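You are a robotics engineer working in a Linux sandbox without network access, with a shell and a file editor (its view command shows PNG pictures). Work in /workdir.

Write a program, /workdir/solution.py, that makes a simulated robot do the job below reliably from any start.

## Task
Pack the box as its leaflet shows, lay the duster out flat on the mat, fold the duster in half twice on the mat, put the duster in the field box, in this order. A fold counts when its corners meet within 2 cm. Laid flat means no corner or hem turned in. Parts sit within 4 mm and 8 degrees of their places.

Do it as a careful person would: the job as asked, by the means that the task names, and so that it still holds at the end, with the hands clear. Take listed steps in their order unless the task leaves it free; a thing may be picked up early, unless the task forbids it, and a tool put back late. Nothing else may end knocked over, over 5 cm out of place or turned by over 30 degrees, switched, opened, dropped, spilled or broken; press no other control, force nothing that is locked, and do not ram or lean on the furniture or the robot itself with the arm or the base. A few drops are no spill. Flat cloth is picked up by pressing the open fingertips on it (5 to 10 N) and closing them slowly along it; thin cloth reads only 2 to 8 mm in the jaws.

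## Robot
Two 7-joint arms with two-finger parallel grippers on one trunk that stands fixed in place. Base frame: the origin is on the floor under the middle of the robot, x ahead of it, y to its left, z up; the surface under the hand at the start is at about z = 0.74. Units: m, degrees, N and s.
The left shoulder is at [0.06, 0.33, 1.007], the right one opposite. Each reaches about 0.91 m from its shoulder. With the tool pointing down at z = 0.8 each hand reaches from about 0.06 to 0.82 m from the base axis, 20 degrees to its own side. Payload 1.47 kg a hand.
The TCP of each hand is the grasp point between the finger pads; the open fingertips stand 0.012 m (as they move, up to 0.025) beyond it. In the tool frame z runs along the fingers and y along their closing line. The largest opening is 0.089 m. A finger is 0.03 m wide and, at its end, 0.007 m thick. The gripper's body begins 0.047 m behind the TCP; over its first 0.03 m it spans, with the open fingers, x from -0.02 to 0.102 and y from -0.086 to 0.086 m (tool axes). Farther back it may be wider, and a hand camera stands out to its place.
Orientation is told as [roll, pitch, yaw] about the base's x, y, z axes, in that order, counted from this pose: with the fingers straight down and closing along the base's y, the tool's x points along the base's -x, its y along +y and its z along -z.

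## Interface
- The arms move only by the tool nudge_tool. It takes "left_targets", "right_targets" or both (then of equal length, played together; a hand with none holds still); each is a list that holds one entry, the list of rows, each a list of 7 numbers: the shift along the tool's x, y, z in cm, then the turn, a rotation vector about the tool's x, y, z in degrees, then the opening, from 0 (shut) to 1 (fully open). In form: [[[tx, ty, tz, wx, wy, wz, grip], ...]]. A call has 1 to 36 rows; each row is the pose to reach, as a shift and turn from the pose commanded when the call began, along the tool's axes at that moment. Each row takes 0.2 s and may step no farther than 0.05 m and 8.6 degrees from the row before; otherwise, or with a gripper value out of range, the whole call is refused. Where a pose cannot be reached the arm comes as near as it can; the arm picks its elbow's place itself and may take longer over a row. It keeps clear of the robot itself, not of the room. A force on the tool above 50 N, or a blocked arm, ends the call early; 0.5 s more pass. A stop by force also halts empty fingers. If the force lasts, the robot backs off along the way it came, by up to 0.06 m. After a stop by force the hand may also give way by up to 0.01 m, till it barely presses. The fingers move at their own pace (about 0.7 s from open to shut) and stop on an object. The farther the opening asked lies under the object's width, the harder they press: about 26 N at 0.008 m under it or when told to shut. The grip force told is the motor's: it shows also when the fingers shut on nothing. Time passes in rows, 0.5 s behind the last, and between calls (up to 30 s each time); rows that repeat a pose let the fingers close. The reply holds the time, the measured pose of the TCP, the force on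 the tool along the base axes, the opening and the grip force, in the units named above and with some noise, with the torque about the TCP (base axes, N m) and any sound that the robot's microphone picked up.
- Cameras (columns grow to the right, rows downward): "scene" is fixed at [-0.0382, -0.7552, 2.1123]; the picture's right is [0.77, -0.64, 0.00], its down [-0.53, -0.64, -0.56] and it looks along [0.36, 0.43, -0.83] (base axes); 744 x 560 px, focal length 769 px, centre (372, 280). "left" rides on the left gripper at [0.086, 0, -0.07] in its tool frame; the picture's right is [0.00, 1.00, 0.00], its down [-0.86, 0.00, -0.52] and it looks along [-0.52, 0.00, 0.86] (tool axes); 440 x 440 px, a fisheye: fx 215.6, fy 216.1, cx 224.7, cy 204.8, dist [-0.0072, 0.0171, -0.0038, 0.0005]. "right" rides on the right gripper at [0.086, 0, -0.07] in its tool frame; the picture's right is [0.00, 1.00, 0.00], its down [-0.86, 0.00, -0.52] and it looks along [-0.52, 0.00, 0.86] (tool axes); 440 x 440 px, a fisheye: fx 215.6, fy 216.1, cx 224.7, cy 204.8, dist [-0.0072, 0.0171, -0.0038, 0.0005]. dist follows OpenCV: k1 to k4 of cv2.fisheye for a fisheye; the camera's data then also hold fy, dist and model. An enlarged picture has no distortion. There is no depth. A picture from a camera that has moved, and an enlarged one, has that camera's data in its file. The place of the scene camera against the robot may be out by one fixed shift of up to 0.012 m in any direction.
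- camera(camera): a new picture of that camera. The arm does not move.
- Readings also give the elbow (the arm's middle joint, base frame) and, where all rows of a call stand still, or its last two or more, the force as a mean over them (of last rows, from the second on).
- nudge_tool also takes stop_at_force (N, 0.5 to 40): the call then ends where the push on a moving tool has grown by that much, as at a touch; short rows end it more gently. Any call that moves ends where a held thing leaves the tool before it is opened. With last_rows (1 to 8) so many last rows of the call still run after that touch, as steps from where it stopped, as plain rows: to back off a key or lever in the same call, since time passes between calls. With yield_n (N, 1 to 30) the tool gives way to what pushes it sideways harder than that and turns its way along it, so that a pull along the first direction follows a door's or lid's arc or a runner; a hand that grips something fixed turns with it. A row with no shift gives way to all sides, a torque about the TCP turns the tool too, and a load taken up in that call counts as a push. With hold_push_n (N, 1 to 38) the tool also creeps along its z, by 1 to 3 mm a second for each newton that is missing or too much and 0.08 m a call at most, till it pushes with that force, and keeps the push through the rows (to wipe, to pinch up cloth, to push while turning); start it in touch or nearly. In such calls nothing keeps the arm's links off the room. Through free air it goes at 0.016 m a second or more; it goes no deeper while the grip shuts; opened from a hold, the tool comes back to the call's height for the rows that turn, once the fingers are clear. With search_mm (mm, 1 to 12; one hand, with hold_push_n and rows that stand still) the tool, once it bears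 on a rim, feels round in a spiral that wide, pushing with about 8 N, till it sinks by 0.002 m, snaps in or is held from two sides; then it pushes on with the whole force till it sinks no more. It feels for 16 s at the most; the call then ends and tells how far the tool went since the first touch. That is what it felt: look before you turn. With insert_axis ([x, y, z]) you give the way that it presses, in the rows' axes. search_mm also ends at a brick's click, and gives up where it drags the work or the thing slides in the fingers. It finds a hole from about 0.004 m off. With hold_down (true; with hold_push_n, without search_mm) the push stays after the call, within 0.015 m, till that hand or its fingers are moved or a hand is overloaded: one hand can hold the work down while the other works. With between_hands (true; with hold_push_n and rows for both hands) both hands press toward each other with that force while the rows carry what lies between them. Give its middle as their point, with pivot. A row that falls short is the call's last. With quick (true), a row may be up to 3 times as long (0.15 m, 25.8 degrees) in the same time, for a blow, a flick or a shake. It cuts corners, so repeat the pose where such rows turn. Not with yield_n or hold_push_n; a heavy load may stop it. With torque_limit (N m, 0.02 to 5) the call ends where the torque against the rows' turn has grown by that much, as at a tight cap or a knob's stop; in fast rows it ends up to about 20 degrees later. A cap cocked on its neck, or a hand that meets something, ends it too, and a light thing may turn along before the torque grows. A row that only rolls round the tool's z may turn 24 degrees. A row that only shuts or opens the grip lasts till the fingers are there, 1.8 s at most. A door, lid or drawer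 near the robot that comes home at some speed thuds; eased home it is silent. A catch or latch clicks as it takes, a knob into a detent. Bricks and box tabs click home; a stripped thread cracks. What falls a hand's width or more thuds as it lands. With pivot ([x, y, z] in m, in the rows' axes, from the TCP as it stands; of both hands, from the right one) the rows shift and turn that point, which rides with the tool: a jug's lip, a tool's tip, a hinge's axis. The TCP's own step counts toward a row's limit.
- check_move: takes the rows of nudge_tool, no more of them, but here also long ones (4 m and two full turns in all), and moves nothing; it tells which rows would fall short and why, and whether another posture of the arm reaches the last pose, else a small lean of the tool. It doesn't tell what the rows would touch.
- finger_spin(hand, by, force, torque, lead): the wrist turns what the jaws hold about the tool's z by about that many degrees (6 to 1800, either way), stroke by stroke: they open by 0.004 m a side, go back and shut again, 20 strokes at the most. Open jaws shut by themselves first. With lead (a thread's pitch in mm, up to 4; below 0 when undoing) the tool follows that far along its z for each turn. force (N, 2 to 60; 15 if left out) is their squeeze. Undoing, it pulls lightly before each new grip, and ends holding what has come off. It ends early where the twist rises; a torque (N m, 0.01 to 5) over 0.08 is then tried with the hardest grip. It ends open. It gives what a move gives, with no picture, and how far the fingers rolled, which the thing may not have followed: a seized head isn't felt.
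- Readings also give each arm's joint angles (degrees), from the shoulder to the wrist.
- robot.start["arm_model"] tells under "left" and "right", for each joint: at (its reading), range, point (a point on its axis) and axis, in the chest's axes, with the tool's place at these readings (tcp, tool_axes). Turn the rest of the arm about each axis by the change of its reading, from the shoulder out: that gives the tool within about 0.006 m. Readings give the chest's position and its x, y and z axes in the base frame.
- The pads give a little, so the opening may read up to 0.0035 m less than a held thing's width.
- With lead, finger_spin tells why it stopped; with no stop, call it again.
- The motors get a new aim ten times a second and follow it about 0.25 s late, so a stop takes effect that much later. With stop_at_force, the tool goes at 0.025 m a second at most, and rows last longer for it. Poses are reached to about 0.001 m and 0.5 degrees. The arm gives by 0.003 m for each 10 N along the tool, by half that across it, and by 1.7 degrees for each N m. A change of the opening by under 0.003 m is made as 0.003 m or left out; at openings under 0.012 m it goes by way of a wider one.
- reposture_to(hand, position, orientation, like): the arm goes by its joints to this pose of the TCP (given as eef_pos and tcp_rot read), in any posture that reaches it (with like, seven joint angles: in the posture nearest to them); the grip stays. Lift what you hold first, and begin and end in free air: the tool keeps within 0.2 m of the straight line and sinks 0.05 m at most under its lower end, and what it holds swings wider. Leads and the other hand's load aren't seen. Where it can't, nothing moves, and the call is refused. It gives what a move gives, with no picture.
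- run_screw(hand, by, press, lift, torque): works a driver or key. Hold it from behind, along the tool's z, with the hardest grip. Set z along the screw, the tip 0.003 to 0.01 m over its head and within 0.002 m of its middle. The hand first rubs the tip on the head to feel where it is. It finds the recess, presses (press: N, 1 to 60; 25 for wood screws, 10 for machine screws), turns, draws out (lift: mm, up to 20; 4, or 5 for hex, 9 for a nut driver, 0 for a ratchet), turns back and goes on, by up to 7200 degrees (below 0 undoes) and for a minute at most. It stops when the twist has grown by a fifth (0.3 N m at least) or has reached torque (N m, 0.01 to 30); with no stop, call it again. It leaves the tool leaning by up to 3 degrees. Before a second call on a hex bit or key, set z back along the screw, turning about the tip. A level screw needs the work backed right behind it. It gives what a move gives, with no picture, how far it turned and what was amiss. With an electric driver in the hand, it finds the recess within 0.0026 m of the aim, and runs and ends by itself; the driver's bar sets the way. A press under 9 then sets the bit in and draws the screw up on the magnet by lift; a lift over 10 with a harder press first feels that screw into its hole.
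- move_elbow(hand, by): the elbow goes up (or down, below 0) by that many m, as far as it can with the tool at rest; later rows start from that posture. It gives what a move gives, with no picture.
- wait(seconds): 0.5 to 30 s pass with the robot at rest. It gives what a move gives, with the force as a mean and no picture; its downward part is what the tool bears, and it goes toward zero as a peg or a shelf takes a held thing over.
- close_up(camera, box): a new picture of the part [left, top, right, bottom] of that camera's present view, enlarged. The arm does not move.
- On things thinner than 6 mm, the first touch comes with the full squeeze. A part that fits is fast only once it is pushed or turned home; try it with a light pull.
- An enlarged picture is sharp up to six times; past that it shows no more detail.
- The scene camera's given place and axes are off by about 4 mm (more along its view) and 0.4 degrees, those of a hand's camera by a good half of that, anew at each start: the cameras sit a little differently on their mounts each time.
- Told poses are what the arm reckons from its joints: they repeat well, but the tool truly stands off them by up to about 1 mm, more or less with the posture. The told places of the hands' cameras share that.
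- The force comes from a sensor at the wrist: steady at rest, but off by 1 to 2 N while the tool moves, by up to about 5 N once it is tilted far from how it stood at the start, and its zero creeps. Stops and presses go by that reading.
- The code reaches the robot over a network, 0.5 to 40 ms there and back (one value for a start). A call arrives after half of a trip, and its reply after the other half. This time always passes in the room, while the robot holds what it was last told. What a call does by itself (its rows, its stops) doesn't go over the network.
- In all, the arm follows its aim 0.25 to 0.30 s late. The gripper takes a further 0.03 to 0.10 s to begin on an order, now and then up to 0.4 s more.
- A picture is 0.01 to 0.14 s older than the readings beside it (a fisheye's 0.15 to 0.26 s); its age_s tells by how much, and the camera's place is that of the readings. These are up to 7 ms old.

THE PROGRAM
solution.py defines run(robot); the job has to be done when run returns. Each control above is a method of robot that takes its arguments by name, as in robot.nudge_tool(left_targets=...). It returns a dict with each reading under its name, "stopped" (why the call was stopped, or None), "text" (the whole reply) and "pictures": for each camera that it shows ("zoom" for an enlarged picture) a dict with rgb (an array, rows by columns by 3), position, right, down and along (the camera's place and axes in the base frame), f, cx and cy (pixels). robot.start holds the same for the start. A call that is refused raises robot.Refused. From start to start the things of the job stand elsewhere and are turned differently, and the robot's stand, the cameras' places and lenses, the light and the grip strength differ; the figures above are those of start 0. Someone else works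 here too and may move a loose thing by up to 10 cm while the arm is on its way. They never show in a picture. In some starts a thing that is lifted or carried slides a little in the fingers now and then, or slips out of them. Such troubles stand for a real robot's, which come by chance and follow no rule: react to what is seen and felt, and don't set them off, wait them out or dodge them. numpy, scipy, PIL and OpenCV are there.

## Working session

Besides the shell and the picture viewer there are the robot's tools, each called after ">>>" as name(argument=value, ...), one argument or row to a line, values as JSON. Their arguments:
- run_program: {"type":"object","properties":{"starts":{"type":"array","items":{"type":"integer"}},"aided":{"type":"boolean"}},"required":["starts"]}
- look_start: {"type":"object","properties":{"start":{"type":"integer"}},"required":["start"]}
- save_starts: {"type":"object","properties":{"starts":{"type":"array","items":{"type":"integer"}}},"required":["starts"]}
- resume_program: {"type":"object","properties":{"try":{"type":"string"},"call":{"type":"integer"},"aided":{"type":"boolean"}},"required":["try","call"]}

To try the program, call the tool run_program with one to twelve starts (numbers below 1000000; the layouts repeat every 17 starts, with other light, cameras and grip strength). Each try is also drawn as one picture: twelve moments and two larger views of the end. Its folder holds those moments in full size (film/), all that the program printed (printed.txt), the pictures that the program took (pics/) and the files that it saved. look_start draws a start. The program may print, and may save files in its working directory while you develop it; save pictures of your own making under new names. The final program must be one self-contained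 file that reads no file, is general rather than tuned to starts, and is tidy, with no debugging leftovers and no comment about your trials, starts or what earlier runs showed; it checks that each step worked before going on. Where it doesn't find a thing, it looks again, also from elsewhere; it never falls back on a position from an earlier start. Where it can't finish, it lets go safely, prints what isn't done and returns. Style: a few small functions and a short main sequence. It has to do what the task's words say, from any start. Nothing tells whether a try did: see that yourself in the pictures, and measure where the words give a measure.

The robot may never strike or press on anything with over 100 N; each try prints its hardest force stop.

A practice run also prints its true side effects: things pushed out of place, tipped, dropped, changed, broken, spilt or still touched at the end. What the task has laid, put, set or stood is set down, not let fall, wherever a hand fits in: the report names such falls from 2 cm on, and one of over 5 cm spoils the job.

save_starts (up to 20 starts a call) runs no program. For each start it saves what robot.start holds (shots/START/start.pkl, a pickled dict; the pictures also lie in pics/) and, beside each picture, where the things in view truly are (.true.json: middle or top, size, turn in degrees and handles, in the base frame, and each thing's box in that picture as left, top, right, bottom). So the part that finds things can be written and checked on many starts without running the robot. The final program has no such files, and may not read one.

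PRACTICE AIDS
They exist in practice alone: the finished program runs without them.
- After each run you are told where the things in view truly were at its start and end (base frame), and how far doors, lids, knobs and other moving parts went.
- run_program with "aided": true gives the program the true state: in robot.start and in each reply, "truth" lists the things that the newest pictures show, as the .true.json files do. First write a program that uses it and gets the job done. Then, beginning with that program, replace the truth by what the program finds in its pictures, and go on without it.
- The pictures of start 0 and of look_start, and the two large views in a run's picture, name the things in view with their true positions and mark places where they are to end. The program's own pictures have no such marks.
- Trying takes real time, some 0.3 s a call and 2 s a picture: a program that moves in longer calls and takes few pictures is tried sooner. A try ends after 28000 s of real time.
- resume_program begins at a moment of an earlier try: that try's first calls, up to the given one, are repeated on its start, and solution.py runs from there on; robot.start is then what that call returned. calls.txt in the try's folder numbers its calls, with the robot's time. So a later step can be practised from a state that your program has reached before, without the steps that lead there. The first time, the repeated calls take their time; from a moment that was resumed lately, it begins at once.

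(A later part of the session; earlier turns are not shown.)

View /workdir/tmp/m.png

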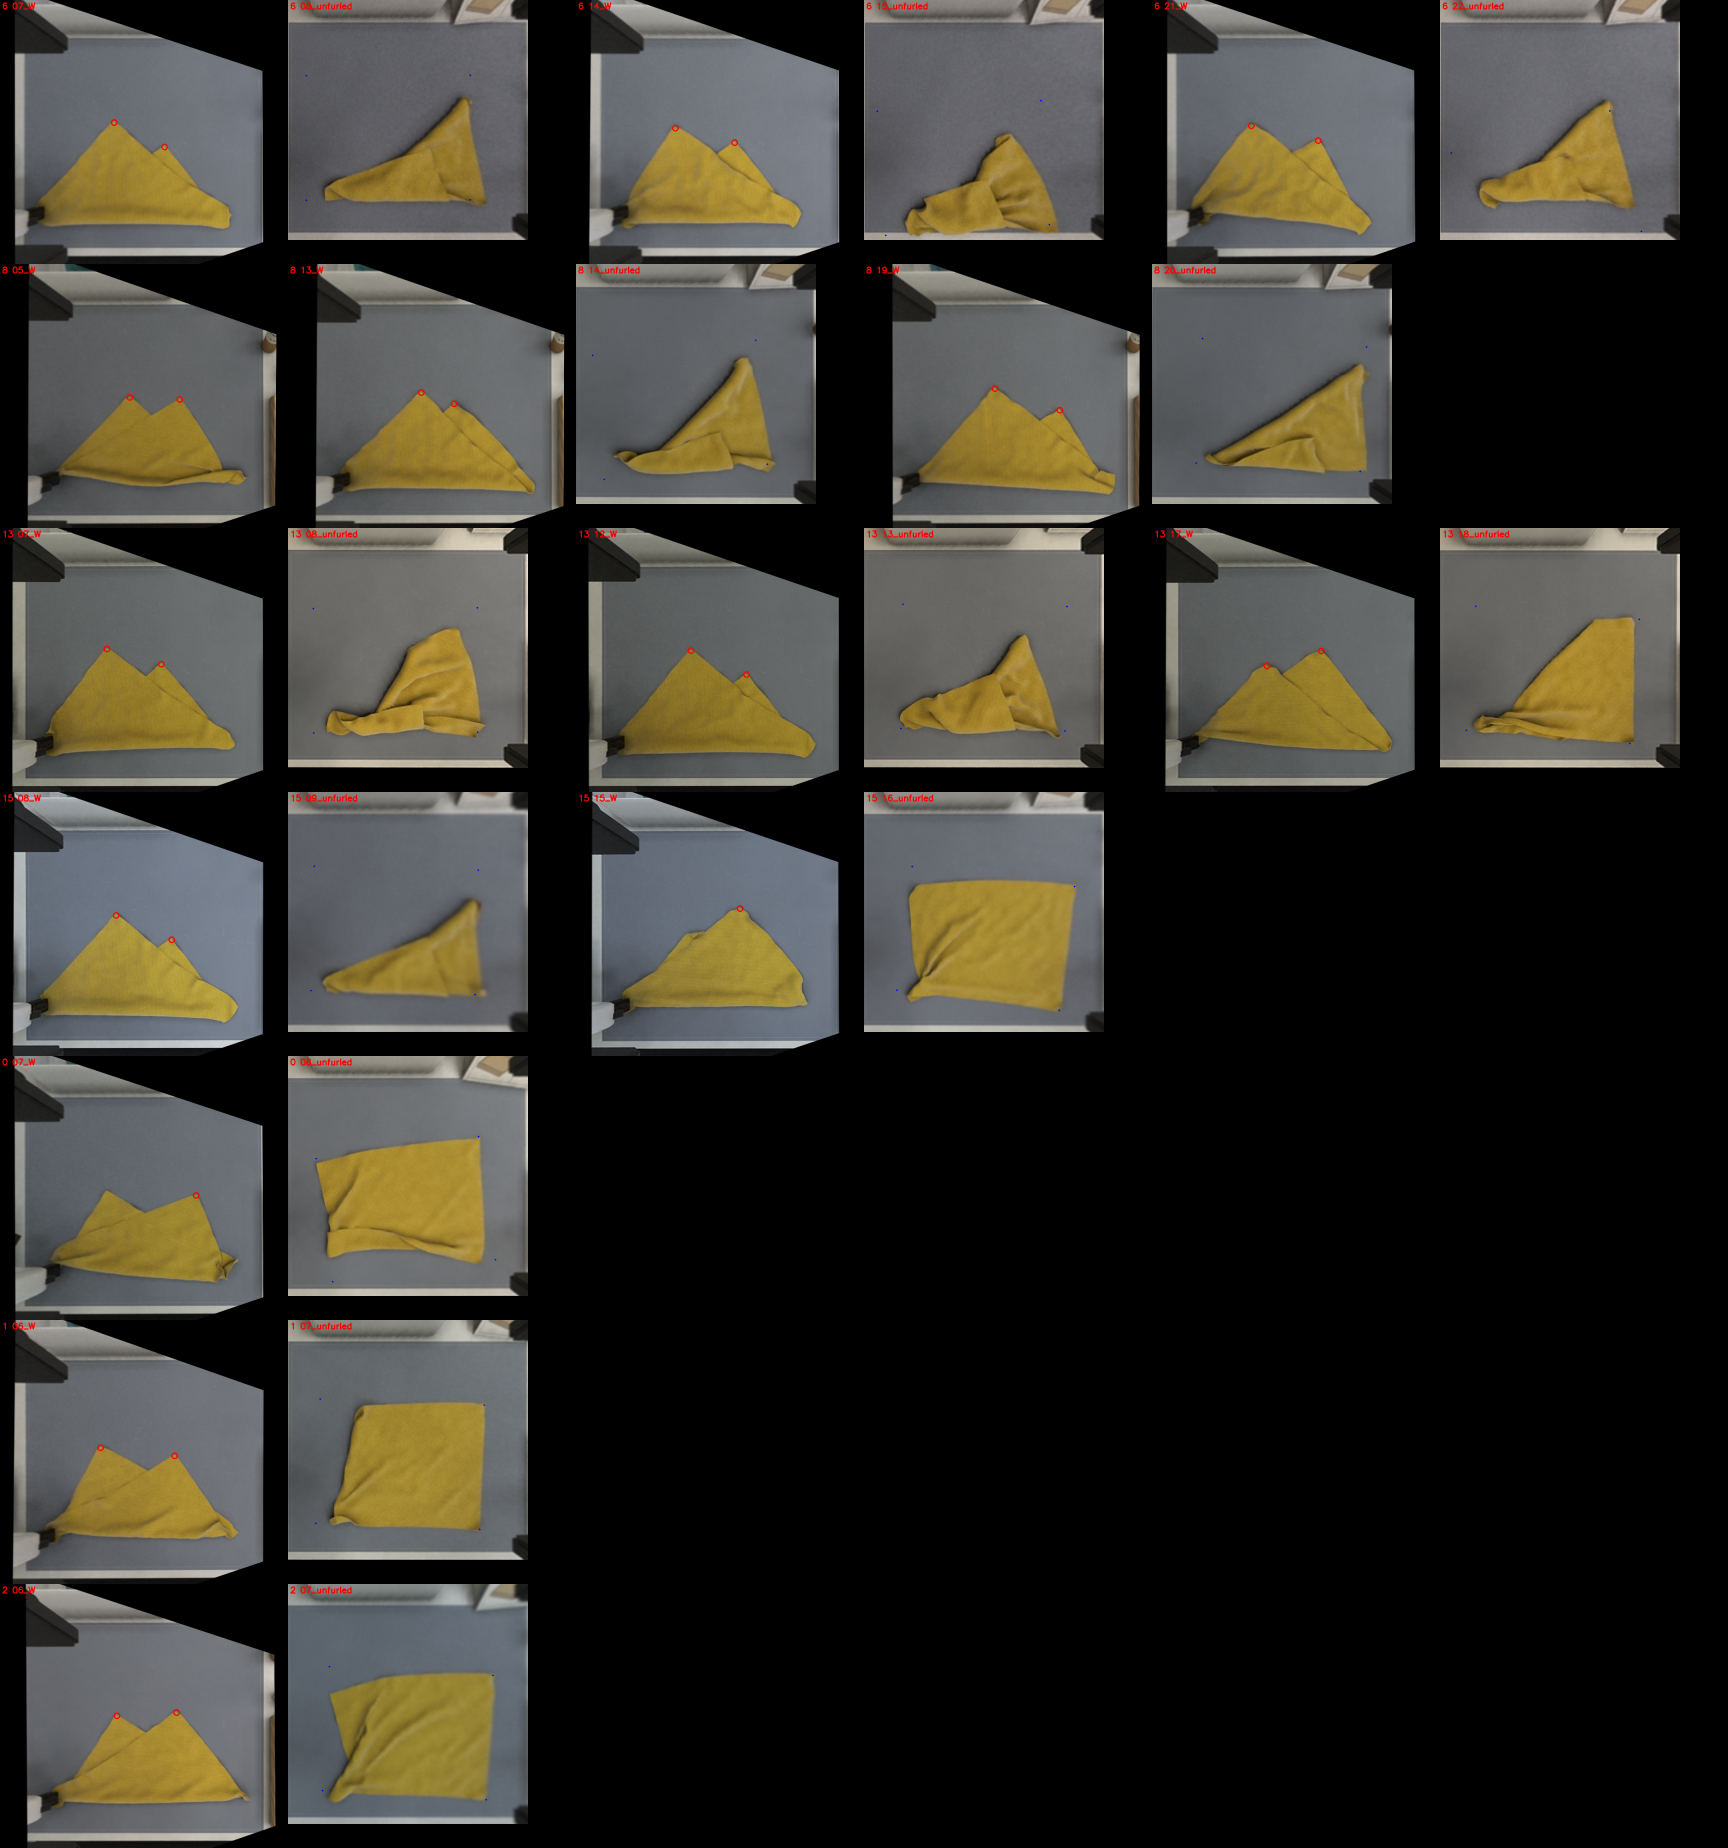

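```bash
cd /workdir/dev; wc -l *.py; cat cloth.py
```

```text
   151 base.py
   481 cloth.py
   236 cloth1.py
   342 cloth_018.py
   339 cloth_019.py
   396 cloth_020.py
   423 cloth_029.py
   464 cloth_054.py
   453 cloth_064.py
   174 cloth_lib.py
   242 core.py
   236 core_064.py
    27 dataset.py
   105 debug.py
    17 e1.py
    19 e2.py
    30 e3.py
    23 e4.py
    32 ev_side.py
    49 fake.py
   145 fit.py
    12 flow.py
    24 folds.py
    10 guard.py
    22 lay.py
    18 main_cloth.py
    56 main_drop.py
    11 main_pack.py
    27 main_rec.py
    11 main_t.py
   230 models.py
   168 models_058.py
   230 models_062.py
    12 mont.py
    18 off.py
    45 p1.py
   455 pack.py
   363 pack_058.py
   455 pack_062.py
    15 psum.py
    93 see.py
    14 sheet.py
    10 slip.py
    15 slips.py
     1 t.py
    25 t_box.py
    16 t_box2.py
    43 t_box3.py
    21 t_box4.py
    30 t_box5.py
    13 t_cal.py
    23 t_col.py
    15 t_det.py
    17 t_det2.py
    10 t_ex.py
    21 t_ex2.py
    27 t_fall.py
     5 t_g2.py
    23 t_glue.py
    19 t_held.py
     9 t_keep.py
     8 t_mat.py
    10 t_mat2.py
    21 t_part.py
    17 t_plan.py
    18 t_plan2.py
    21 t_reach.py
    18 t_rec.py
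    19 t_sc.py
    17 t_sc2.py
    20 t_slot.py
    22 t_sv.py
    30 t_sv2.py
    17 t_sv3.py
    13 t_sv4.py
    21 t_wb.py
    10 t_x.py
    10 tile.py
    20 tools.py
    43 x.py
    52 x1.py
   112 x10.py
   103 x11.py
    24 x12.py
    33 x13.py
    48 x14.py
    36 x15.py
    40 x16.py
    38 x17.py
    42 x18.py
    38 x19.py
    31 x2.py
    41 x20.py
    39 x21.py
    42 x22.py
    10 x23.py
    26 x24.py
    39 x25.py
    53 x3.py
    52 x4.py
    70 x5.py
    45 x6.py
    62 x7.py
    67 x8.py
    78 x9.py
  8592 total


# ---------------------------------------------------------------- handling the duster

ONE_LAYER, TWO_LAYERS = 0.0017, 0.0021


class Nip:
    """A pinch that shuts on a point, along a heading. If it pushes, the finger ahead stands still and the other does the way."""

    def __init__(self, point, heading, yaw, opening=0.5, push=False, leans=(0, 0)):
        self.point, self.heading, self.opening, self.push, self.leans = point, heading, opening, push, leans
        self.yaw = yaw + wrap(heading + 90 - yaw, 180)

    def at(self, shut):
        lean = np.interp(shut, np.linspace(0, 1, len(self.leans)), self.leans)
        opening = self.opening * (1 - shut)
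        back = self.push * opening * FULL_OPEN / 2 + (LOW - TABLE) * np.radians(lean)
        return pose([*(self.point - back * unit(self.heading)), LOW + 0.003 - retreat(opening)], self.yaw, lean * unit(self.heading), opening)


def tip_nip(tip, heading, yaw, depth=0.037, opening=0.5, leans=(0, 0)):
    """Pushes a tip of the cloth up against the finger that stands `depth` behind it."""
    return Nip(tip + depth * unit(heading), heading, yaw, opening, True, leans)


def aim(point, yaw, lean=(0, 0), grip=0.0, finger=0):
    """The pose that puts the middle of the fingertips, or the pad of one finger (-1 or 1), at a point."""
    return pose(np.asarray(point) - orient(yaw, lean) @ [0, finger * grip * FULL_OPEN / 2, LOW - TABLE - retreat(grip)], yaw, lean, grip)


def shifted(q, heading, by, up=0.0):
    return q + [*(by * unit(heading)), up, 0, 0, 0, 0]


def opening_from(q, heading, stages):
    """Poses that open the hand while one fingertip stays and the other goes along the heading."""
    return [shifted(q, heading, t * FULL_OPEN / 2, -retreat(t)) + [0, 0, 0, 0, 0, 0, t] for t in stages]


class Strip:
    """The folded duster as seen from two opposite sides, in whose mean the camera's errors cancel."""

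    def __init__(self, views, size):
        a, b = (view.fit(size, free=True) for view in views)
        self.along = wrap(a.angle + wrap(b.angle - a.angle, 180) / 2, 180)
        self.rect = Rect(*(a.centre + b.centre) / 2, self.along, *(a.size + b.size) / 2)
        self.rims = [(view.rim - rect.centre) @ self.rect.axes.T for view, rect in zip(views, (a, b))]
        self.stray = min(abs(rect.outside(view.rim)).max() for view, rect in zip(views, (a, b)))

    def middle(self, side, beyond):
        """The point this far beyond the middle of the right (0) or the left (1) long side."""
        rim, sign, half = np.vstack(self.rims), 2 * side - 1, self.rect.size / 2
        ends = [rim[(end * rim[:, 0] > 0.8 * half[0]) & (abs(rim[:, 1]) < half[1] - 0.02)] for end in (-1, 1)]
        u = np.mean([np.polyval(np.polyfit(end[:, 1], end[:, 0], 1), sign * half[1]) for end in ends])
        v = np.median(rim[(abs(rim[:, 0] - u) < 0.03) & (sign * rim[:, 1] > 0), 1])
        return self.rect.centre + [u, v + sign * beyond] @ self.rect.axes


class Duster:
    def __init__(self, arms, mat):
        self.arms, self.mat = arms, np.asarray(mat)
        self.y = max(0.03, mat[1] - 0.025)
        self.plan = Plan(self.mat + [0.03, 0], (0.33, 0.36), TABLE + 0.004)
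        self.allowed = self.plan.points[..., 1] > mat[1] - 0.312

    # ---- looking

    def parked(self, hand):
        return pose([0.55, self.mat[1] + 0.32, 1.02] if hand == 'left' else [0.42, self.mat[1] - 0.38, 1.02], 180, grip=1)

    def viewpoint(self, hand, centre, height, yaw=None):
        yaw = 180 + 90 * SIDE[hand] if yaw is None else yaw
        return reaching(hand, [*(centre - 0.04 * unit(yaw)), height], yaw, 1)

    def look(self, hand, centre, half):
        pic = self.arms.zoom(hand, square(centre, half))
        if max(half) < 0.26 and half[0] == half[1]: keep('measure', pic, self.arms)  # debug
        return Outline(pic, self.plan, self.allowed)

    def survey(self, centre=None, half=(0.29, 0.31), height=1.12, yaw=None):
        centre = self.mat + [0.02, 0] if centre is None else centre
        self.arms.aim_camera({'left': self.viewpoint('left', centre, height, yaw), 'right': self.parked('right')})
        return self.look('left', centre, half)

    def measure(self, centre, size):
        """The duster's rectangle, as the mean of two opposite views in which the camera's errors cancel, and how far its outline strays."""
        half = [np.hypot(*size) / 2 + 0.02] * 2
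        turns = (90, 270) if self.arms.now('left')[3] < 180 else (270, 90)
        views = [self.survey(centre, half, 0.9 + size[0] / 2, yaw) for yaw in turns]
        strip = Strip(views, size)
        show('measure', draw(views[1], rect=strip.rect)[100:600, 100:640])  # debug
        note('MEASURE', strip.rect.centre, strip.rect.size, round(strip.along, 1), 'stray', round(strip.stray, 4))  # debug
        return strip

    def hang_length(self, holder):
        arms = self.arms
        top = arms.pos(holder) + (LOW - TABLE) * arms.axes(holder)[:, 2]
        pic = arms.picture(OTHER[holder])
        across = unit(bearing(top - pic['position']) + 90)
        u, z = np.meshgrid(np.arange(-0.13, 0.13, 0.002), np.arange(top[2], TABLE - 0.06, -0.002))
        points = np.dstack([top[0] + u * across[0], top[1] + u * across[1], z])
        mask = largest(sample(pic, points, yellowness(pic['rgb'])) > 0.13)
        return max(0.22, top[2] - z[mask].min(initial=top[2]))

    # ---- pinching, carrying and letting go

    def in_reach(self, hand, q):
        """Whether the hand can work in this pose, clear of its own shoulder and of what stands round the mat."""
        body = hull(q) - self.mat
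        by_the_parts = body[:, 0].min() < 0.04 and body[:, 0].max() > -0.05
        # Close to its shoulder an arm swings its elbow out, the left one toward the wall beside the mat.
        closest = max(0.21, 0.275 - 0.5 * self.mat[1]) if hand == 'left' else 0.21
        return (q[0] > 0.215 and abs(q[1] - self.mat[1]) < 0.29 and body[:, 0].max() < 0.285
                and not (by_the_parts and body[:, 1].min() < -0.325)
                and dist(q[:2], SHOULDER[hand][:2]) > closest and wrist_span(hand, [*q[:2], 0.86]) < 0.645)

    def carry(self, ways, holders, **options):
        arrived = self.arms.move(ways, **options)
        if any(self.arms.width(h) < 0.0008 for h in holders):
            raise Trouble('the duster slipped')
        if not arrived and 'stop_at_force' not in options:
            raise Trouble('a hand was stopped on its way')

    def lift_off(self, hands):
        self.arms.move({h: [self.arms.now(h) + 0.09 * UP] for h in hands})

    def touch(self, poses, force):
        if not all(self.in_reach(h, q) for h, q in poses.items()):
            raise Trouble('the place is out of reach')
        self.carry({h: [q + 0.09 * UP] for h, q in poses.items()}, (), quick=True)
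        for hand in poses:
            self.arms.lift_elbow(hand)
        self.carry({h: [q + 0.02 * UP, q] for h, q in poses.items()}, ())
        self.arms.send({h: [q] * 4 for h, q in poses.items()}, hold_push_n=force)

    def rub(self, nips, stages, force):
        """Works the fingers along the cloth under a light press."""
        sunk = {h: self.arms.pos(h)[2] - nip.at(round(stages[0]))[2] for h, nip in nips.items()}
        self.arms.send({h: [nip.at(t) + [*(0.0006 * (i % 2) * (not nip.push) * unit(nip.yaw)), sunk[h], 0, 0, 0, 0] for i, t in enumerate(stages)]
                        for h, nip in nips.items()}, hold_push_n=force)

    def pinch(self, nips, force=6):
        """Pinches the cloth; tells which hands came up empty."""
        self.touch({h: nip.at(0) for h, nip in nips.items()}, force)
        self.rub(nips, np.r_[np.linspace(0.1, 1, 10), 1], force)
        note('widths', {h: self.arms.width(h) for h in nips})  # debug
        return [h for h in nips if self.arms.width(h) < ONE_LAYER]

    def unpinch(self, nips):
        """Lets go by the reverse of the pinch, which draws the pleat flat again."""
        self.arms.send({h: [nip.at(1)] * 4 for h, nip in nips.items()}, hold_push_n=5)
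        self.rub(nips, np.linspace(0.85, 0, 8), 5)
        self.lift_off(nips)

    def take(self, hands, find):
        """Pinches the tips that find(hand) names as (point, inward heading, yaw), trying deeper after a miss."""
        for depth, opening, force in ((0.037, 0.5, 6), (0.042, 0.55, 10), (0.055, 0.5, 8)):
            hands = self.pinch({h: tip_nip(*find(h), depth, opening) for h in hands}, force)
            if not hands:
                return
            self.arms.move({h: [self.arms.now(h) + 0.03 * UP] for h in hands})
        raise Trouble('the pinch does not take')

    def release(self, hands, gap=0.17):
        arms = self.arms
        arms.move({h: [arms.but(h, grip=arms.width(h) / FULL_OPEN + gap)] for h in hands})
        arms.move({h: [arms.now(h) + 0.09 * UP] for h in hands}, step=0.03)

    def plough(self, outward, hover):
        """Lets go of corners: opens outward under a light press, then strokes the pleat out just above the cloth."""
        arms = self.arms
        arms.send({h: [arms.now(h) - 0.004 * UP] * 4 for h in outward}, hold_push_n=3)
        arms.send({h: [arms.now(h) + [*(unit(b) * t * FULL_OPEN / 2), -retreat(t), 0, 0, 0, t] for t in (0.1, 0.17, 0.25, 0.32, 0.4, 0.4)]
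                   for h, b in outward.items()}, hold_push_n=3)
        strokes = {h: arms.now(h) + hover * UP for h in outward}
        for h, q in strokes.items():
            ends = (q + [*(d * unit(outward[h])), 0, 0, 0, 0, 0] for d in (0.055, 0.045, 0.035, 0.025, 0.015))
            strokes[h] = [q, next((end for end in ends if self.in_reach(h, end)), q)]
        arms.move(strokes, step=0.007)
        self.lift_off(outward)

    def let_go(self):
        """Sets down on the mat whatever the hands still hold, and parks the others."""
        arms = self.arms
        full = [h for h in HANDS if arms.grip[h] < 0.05 and arms.width(h) > 0.0008]
        for h in HANDS:
            arms.lift_elbow(h)
            if h not in full:
                arms.move({h: [arms.but(h, [max(arms.pos(h)[0], 0.3), arms.pos(h)[1], max(arms.pos(h)[2], 0.95)], grip=0.5), self.parked(h)]})
        if full:
            middle = np.mean([arms.pos(h) for h in full], 0)
            above = {h: arms.now(h) + max(0, 0.95 - middle[2]) * UP for h in full}
            over = {h: q + [0.46 - middle[0], self.y - middle[1], 0, 0, 0, 0, 0] for h, q in above.items()}
            arms.move({h: [above[h], q, pose([*q[:2], LOW + 0.02], q[3])] for h, q in over.items()})
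            self.release(full)

    def pair(self, legs, width, yaws):
        """Ways for both hands, `width` apart, through legs of (middle, height, bearing of their line)."""
        return {h: [reaching(h, [*(middle + SIDE[h] * width / 2 * unit(line)), LOW + height], yaws[h]) for middle, height, line in legs]
                for h in HANDS}

    def hoist(self, middle, height, line, yaws):
        """Lifts the cloth as it lies between the hands, and carries it to hang at this place; returns their distance."""
        left, right = (self.arms.now(h) for h in HANDS)
        width, was = dist(left[:2], right[:2]) + 0.003, line + wrap(bearing(left - right) - line)
        first = np.clip((left + right)[:2] / 2, [0.33, self.y - 0.1], [0.58, self.y + 0.1])
        ways = {h: [] for h in HANDS}
        for t in np.linspace(0, 1, 2 + int(abs(line - was) / 12)):
            turned = {h: q[3] + (yaws[h] - q[3]) * t for h, q in zip(HANDS, (left, right))}
            for h, way in self.pair([(first + (middle - first) * t, height, was + (line - was) * t)], width, turned).items():
                ways[h] += way
        self.carry(ways, HANDS, step=0.035)
        return width

    def stretch(self, middle, height, span, yaws):
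        """Hangs the cloth from both hands and pulls it taut from about this span; returns the true span."""
        place = [(middle, height, 90)]
        self.carry(self.pair(place, span - 0.03, yaws), HANDS, step=0.04)
        self.carry(self.pair(place, span + 0.07, yaws), HANDS, step=0.003, stop_at_force=2.0)
        note('stretched', round(span, 3), round(dist(self.arms.pos('left'), self.arms.pos('right')), 3))  # debug
        return dist(self.arms.pos('left')[:2], self.arms.pos('right')[:2]) - 0.006

    def lay(self, start, end, hang, width, yaws, line=90):
        """Lowers the hanging cloth while drawing it out on the mat."""
        way = unit(bearing(end - start))
        self.carry(self.pair([(start, hang + 0.005, line), (start + 0.06 * way, hang - 0.025, line),
                              (end - 0.035 * way, 0.02, line), (end, 0.005, line)], width, yaws), HANDS, step=0.025)

    def runway(self, hang):
        """The near and the far end of the hands' way when they lay out cloth that hangs this long."""
        return np.array([np.interp(hang, (0.29, 0.38), (0.31, 0.245)), self.y]), np.array([0.65, self.y])

    # ---- laying out flat

    def grab(self, outline, middle):
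        """Takes the duster with one hand, by a tip or in its middle."""
        spots = [(p + 0.025 * unit(heading), angle * 0.001 - dist(p, outline.centre) + 5 * max(0, p[0] - 0.64))
                 for p, heading, angle in outline.tips(widest=170)] + [(outline.centre, -1 if middle else 1)]
        choices = [(cost + 0.2 * wrist_span(h, [*p, 0.87]), h, Nip(p, 0, 180 + 20 * SIDE[h], 0.6)) for p, cost in spots for h in HANDS]
        choices = [c for c in choices if self.in_reach(c[1], c[2].at(0))]
        if not choices:
            raise Trouble('the duster lies out of reach')
        _, hand, nip = min(choices, key=lambda c: c[0])
        show('heap', draw(outline, [nip.point]))  # debug
        self.arms.move({OTHER[hand]: [self.parked(OTHER[hand])]}, quick=True)
        if self.pinch({hand: nip}, 8):
            raise Trouble('the pinch does not take')
        return hand

    def trail(self, holder):
        """Hangs the duster from one hand, draws its lowest tip out on the mat and takes that with the other hand."""
        arms, picker, s = self.arms, OTHER[holder], SIDE[holder]
        top = np.array([0.46, self.mat[1] - 0.06 * s, 1.29])
        watch = pose([0.45, self.mat[1] - 0.36 * s, 1.04], 180 - 90 * s, (0, 28 * s), 1)
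        self.carry({holder: [reaching(holder, (arms.pos(holder) + top) / 2, arms.now(holder)[3]), reaching(holder, top, 180)],
                    picker: [watch]}, [holder])
        length = self.hang_length(holder)
        note('hang', length)  # debug
        a = [0.46, top[1], min(top[2], LOW + length + 0.03)]
        b = [0.46, self.mat[1] + (0.25 if s > 0 else -0.23), max(LOW + length - 0.15, 0.8)]
        view = self.viewpoint(picker, np.array([0.46, self.mat[1] - 0.14 * s]), 1.04)
        self.carry({holder: [reaching(holder, p, 180) for p in (a, b)], picker: [watch, view]}, [holder], step=0.035)

        def find(_):
            arms.aim_camera({picker: view})
            o = self.look(picker, [0.46, self.mat[1] + 0.02 * s], (0.17, 0.19))
            end = o.rim[np.argmax(np.linalg.norm(o.rim - b[:2], axis=1) * (s * (o.rim[:, 1] - b[1]) < 0))]
            tip = next((t for t in o.tips() if dist(t[0], end) < 0.02), (end, bearing(b[:2] - end)))
            show('trail', draw(o, [tip[0]]))  # debug
            return tip[0], tip[1], 180
        self.take([picker], find)
        return length

    def third_corner(self):
        """With the cloth laid out double along its diagonal, a corner next to the one that the left hand holds."""
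        held = self.arms.pos('left')[:2]
        self.arms.aim_camera({'right': self.viewpoint('right', np.array([0.45, self.y - 0.07]), 1.12)})
        o = self.look('right', [0.45, self.y], (0.22, 0.27))
        tips = [t for t in o.tips() if t[0][0] > held[0] + 0.1 and 0.24 < dist(t[0], held) < 0.43]
        show('W', draw(o, [t[0] for t in tips]))  # debug
        if not tips:
            raise Trouble('no third corner shows')
        tip = min(tips, key=lambda t: abs(dist(t[0], held) - 0.375) + 0.0005 * abs(t[2] - 90))
        return tip[0], tip[1], 270

    def unfurl(self, holder):
        """Finds two opposite corners by hanging, then a third, and draws the duster out by the side between them."""
        arms = self.arms
        for enough in (0.475, 0.475, 0.45, 0.43, 0):
            length = self.trail(holder)
            if length > enough:
                break
            self.carry({holder: [arms.but(holder, [*arms.pos(holder)[:2], LOW + 0.03], lean=(0, 0))]}, HANDS)
            self.release([holder])
            holder = OTHER[holder]
        yaws, (near, far) = dict.fromkeys(HANDS, 180), self.runway(0.29)
        self.lay(far, near, 0.24, self.stretch(far, 0.27, length - 0.06, yaws), yaws)
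        self.release(['right'], 0.45)
        self.take(['right'], lambda _: self.third_corner())
        span = dist(arms.pos('left')[:2], arms.pos('right')[:2])
        hang, yaws = 0.29 if span > 0.3 else 0.38, {'left': 225, 'right': 315}
        width = self.stretch(far, hang + 0.025, span, yaws)
        # Turning the other face down once lets a half that rides on top fall open.
        self.carry(self.pair([(near, 0.07, 90), (near + [0.03, 0], hang + 0.04, 90), (far, hang + 0.025, 90)], width, yaws), HANDS, step=0.04)
        self.lay(far, self.runway(hang)[0], hang, width, yaws)
        self.plough({h: 135 * SIDE[h] for h in HANDS}, 0.002)

    def holds(self, outline, flip):
        """Ways to take the duster by a side, as (flaw, {hand: (tip, heading, yaw)}, the hands' turns, hanging length, way of laying)."""
        for flaw, p, q, length in outline.sides():
            facing = wrap(bearing(q - p) - 90)
            near = abs(facing) > 125
            skew = wrap(facing - 180 * near)
            tips, turns = {}, {}
            for h, tip in zip(HANDS, (p, q) if near else (q, p)):
                heading = skew - SIDE[h] * (45 if near else 135)
                turns[h] = flip * SIDE[h] * (90 if near else -90) - skew
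                ends = [[x, self.y + SIDE[h] * length / 2] for x in (0.27, 0.65)]
                yaws = [y for y in heading + 90 + 180 * np.arange(-2, 4) if self.in_reach(h, tip_nip(tip, heading, y).at(0))]
                strains = {y: max(wrist_turn(h, tip, y), *(wrist_turn(h, e, y + turns[h]) for e in ends)) for y in yaws}
                if strains and min(strains.values()) < 155:
                    tips[h] = (tip, heading, min(strains, key=strains.get))
            if len(tips) == 2 and abs(skew) < 110:
                yield flaw, tips, turns, 0.29 if length > 0.35 else 0.38, -1 if near != flip else 1

    def redraw(self, tips, turns, hang, way):
        """Hangs the duster by the two corners of a side and draws it out again."""
        self.take(HANDS, tips.get)
        yaws = {h: self.arms.now(h)[3] + turns[h] for h in HANDS}
        start, end = np.array(self.runway(hang)[::way]) + [0.02 * (way < 0), 0]
        self.lay(start, end, hang, self.hoist(start, hang + 0.03, 90, yaws), yaws)
        self.plough({h: SIDE[h] * (90 - 45 * way) for h in HANDS}, 0.002)

    def iron(self, outline, rect):
        """Sets the shut fingers behind untidy corners, two at a time, and sweeps one finger out over each."""
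        arms = self.arms
        for inward in ((135, 45) if rect.centre[0] > 0.46 else (45, 135)):
            poses, sweeps, worst = {}, {}, 0
            for h in HANDS:
                u = unit(wrap(rect.angle, 90) - SIDE[h] * inward)
                corner = min(rect.corners(), key=lambda c: c @ u)
                gap = dist(corner, outline.nearest(corner))
                depth, worst = np.clip(2 * gap + 0.03, 0.075, 0.14), max(worst, gap)
                for yaw in (180 + 20 * SIDE[h], 180 + 110 * SIDE[h], 180 - 70 * SIDE[h]):
                    end = Nip(corner + 0.03 * u, bearing(u), yaw).at(1)
                    if h not in poses and self.in_reach(h, end) and wrist_turn(h, end, end[3]) < 155:
                        poses[h], sweeps[h] = Nip(corner + depth * u, bearing(u), yaw).at(1), u * (0.03 - depth)
            if poses and (worst > 0.006 or outline.area < 0.985 * DUSTER.prod()):
                self.touch(poses, 4)
                arms.send({h: [arms.now(h) + [*(sweeps[h] * t), -retreat(t), 0, 0, 0, t] for t in np.r_[np.linspace(0.15, 1, 13), 1]]
                           for h in poses}, hold_push_n=4)
                self.lift_off(poses)

    def lay_flat(self, last=None):
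        """Works on the duster until it shows its whole outline; returns its rectangle."""
        redraws = 0
        for attempt in range(14):
            try:
                outline = self.survey()
                share = outline.area / DUSTER.prod()
                rect = outline.fit(DUSTER, free=share > 0.96)
                gap, stray = outline.corner_gaps(rect).max(), abs(rect.outside(outline.rim)).max()
                report(self, outline, rect, str(last))  # debug
                allowed = (0.011 if last == 'ironed' else 0.008) + 0.005 * (attempt > 5 and share > 1)
                if last != 'misplaced' and share > 0.975 and stray < allowed + 0.002 and gap < allowed:
                    return rect
                if self.arms.state['time_s'] > CAP: break  # debug
                was, last = last, 'failed'
                hold = min(self.holds(outline, redraws % 3 == 2), key=lambda c: c[0], default=None)
                if share > 0.93 and was not in ('ironed', 'misplaced'):
                    self.iron(outline, rect)
                    last = 'ironed'
                elif hold and share > 0.6 and was != 'failed':
                    redraws += 1
                    note('HOLD', round(hold[0], 3), hold[2:])  # debug
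                    show('hold', draw(outline, [t[0] for t in hold[1].values()])[40:640, 60:660])  # debug
                    self.redraw(*hold[1:])
                    last = 'redrawn'
                else:
                    self.unfurl(self.grab(outline, attempt % 2))
                    last = 'unfurled'
            except Trouble as trouble:
                note('TROUBLE', trouble)  # debug
                self.let_go()
        raise Trouble('the duster does not lie flat')

    # ---- folding

    def check_fold(self, centre, size):
        strip = self.measure(centre, size)
        meet(self.arms, 'fold', strip.rect)  # debug
        if strip.stray > 0.025 or (abs(strip.rect.size - size) > 0.025).any():
            raise Trouble('the edges of the fold do not meet')
        return strip

    def first_fold(self, rect):
        """Lifts the duster by both ends of its long middle line and lays the hanging halves down together."""
        for force in (6, 10, 14):
            flat = self.measure(rect.centre, DUSTER)
            rect = flat.rect
            line = 55 + wrap(rect.angle - 55, 180)
            ends = {h: rect.centre + SIDE[h] * (rect.size[0] / 2 - 0.014) * unit(line) for h in HANDS}
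            nips = {h: Nip(ends[h], line + 90, line + 180) for h in HANDS}
            if not self.in_reach('left', nips['left'].at(0)):
                nips['left'] = Nip(ends['left'], line + 90, line)
            trace(self.arms, 'flat', line, ends)  # debug
            if not self.pinch(nips, force):
                break
            self.unpinch(nips)
        else:
            raise Trouble('the pinch does not take')
        trace(self.arms, 'pinch1', line, ends)  # debug
        centre, way = np.array([0.457, max(0.02, self.mat[1] - 0.1)]), unit(102)
        yaws, start = {h: nip.yaw - line + 12 for h, nip in nips.items()}, centre - 0.145 * way
        width = self.hoist(start, 0.16, 12, yaws)
        trace(self.arms, 'hang1', 12)  # debug
        self.lay(start, centre + 0.06 * way, 0.135, width, yaws, 12)
        self.release(HANDS)
        return self.check_fold(centre, DUSTER * [1.01, 0.51])

    def pinch_strip(self, strip, hover, force):
        """Pinches the middle of the crease and, pushing the upper layer's edge aside, that of the lower layer at the open side."""
        arms = self.arms
        nips = {'left': Nip(strip.middle(1, -0.012), strip.along, strip.along + 270), 'right': Nip(strip.middle(0, 0.015 - LAP), strip.along, strip.along + 90)}
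        trace(arms, 'strip', strip.along, {h: nip.point for h, nip in nips.items()})  # debug
        left, right = (nips[h].at(0) for h in HANDS)
        beside = shifted(right, strip.along - 90, 0.025)
        self.carry({'left': [left + 0.09 * UP], 'right': [beside + 0.09 * UP]}, (), quick=True)
        self.carry({'left': [left + 0.02 * UP], 'right': [beside + 0.02 * UP, beside]}, ())
        arms.send({'right': [beside] * 5}, hold_push_n=2.5)
        rise = (arms.pos('right')[2] - beside[2] + hover) * UP
        note('TOUCH', arms.pos('right')[2], arms.force('right'))  # debug
        arms.send({'right': [beside + 0.008 * UP]})
        arms.move({'right': [beside + rise, right + rise]}, step=0.005)
        side(arms, 'in', ['right'])  # debug
        arms.move({'left': [left]})
        arms.send({'left': [left] * 4, 'right': [arms.now('right')] * 4}, hold_push_n=force)
        self.rub(nips, np.r_[np.linspace(0.1, 1, 10), 1], force)
        side(arms, 'pinched')  # debug
        trace(arms, 'pinch2', strip.along, {h: nip.point for h, nip in nips.items()})  # debug
        note('widths', {h: self.arms.width(h) for h in nips})  # debug
        return nips

    def second_fold(self, strip):
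        """Lifts the strip by its middle and lays the hanging halves down together."""
        for hover, force in ((0.003, 7), (0.004, 10), (0.003, 10)):
            nips = self.pinch_strip(strip, hover, force)
            if all(self.arms.width(h) > ONE_LAYER for h in HANDS):
                break
            self.unpinch(nips)
            strip = self.check_fold(strip.rect.centre, DUSTER * [1.01, 0.51])
        else:
            raise Trouble('the pinch does not take')
        spots = {'left': nips['left'].point, 'right': nips['right'].point - PULL * unit(strip.along + 90)}
        way = lambda legs: {h: [pose([*(spots[h] + u * unit(strip.along)), LOW + z], nips[h].yaw) for u, z in legs] for h in HANDS}
        self.carry(way([(0, 0.09), (0, 0.2), (0.12, 0.2)]), HANDS, step=0.028)
        side(self.arms, 'hang', box=(90, 60, 360, 330))  # debug
        trace(self.arms, 'hang2', strip.along)  # debug
        self.carry(way([(0.12, 0.185), (0.045, 0.14), (-0.015, 0.09), (-0.105, 0.025), (-0.14, 0.008)]), HANDS, step=0.025)
        self.release(HANDS)
        return self.check_fold(strip.rect.centre - 0.04 * unit(strip.along), DUSTER * 0.51)

    def stow(self, packet, bay):
        """Lifts the folded duster by its crease, with one finger on the mat behind it, and draws it into the box."""
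        arms, rect = self.arms, packet.rect
        study(self, packet)  # debug
        arms.move({'left': [self.parked('left')]}, quick=True)
        nip = Nip(rect.at(-1, 0) + 0.03 * rect.axes[0], packet.along, 90, 0.5, True, (6, 8, 12, 20))
        if self.pinch({'right': nip}, 8):
            raise Trouble('the pinch does not take')
        top = rect.centre + 0.05 * rect.axes[0]
        self.carry({'right': [pose([*p, LOW + z], nip.yaw) for p, z in ((nip.point + 0.01 * rect.axes[0], 0.06), (top, 0.21), (top, 0.25))]}, ['right'], step=0.028)
        note('widths', arms.width('right'))  # debug
        legs = (0.25, 0.22, 0), (0.12, 0.21, 0), (0.03, 0.175, 0), (-0.03, 0.12, 5), (-0.088, 0.02, 10)
        self.carry({'right': [pose([bay[0], bay[1] + y, LOW + z], 180, (lean, 0)) for y, z, lean in legs]}, ['right'], step=0.025)
        self.release(['right'])
        for yaw in (90, 270):  # debug
            arms.aim_camera({'right': self.viewpoint('right', np.array(bay[:2]) + [0.03, 0], 1.0, yaw)})  # debug
            keep('box', arms.zoom('right', square(bay, (0.13, 0.15))), arms)  # debug
        show('end', _KEPT[-2]['pic']['rgb'])  # debug
```

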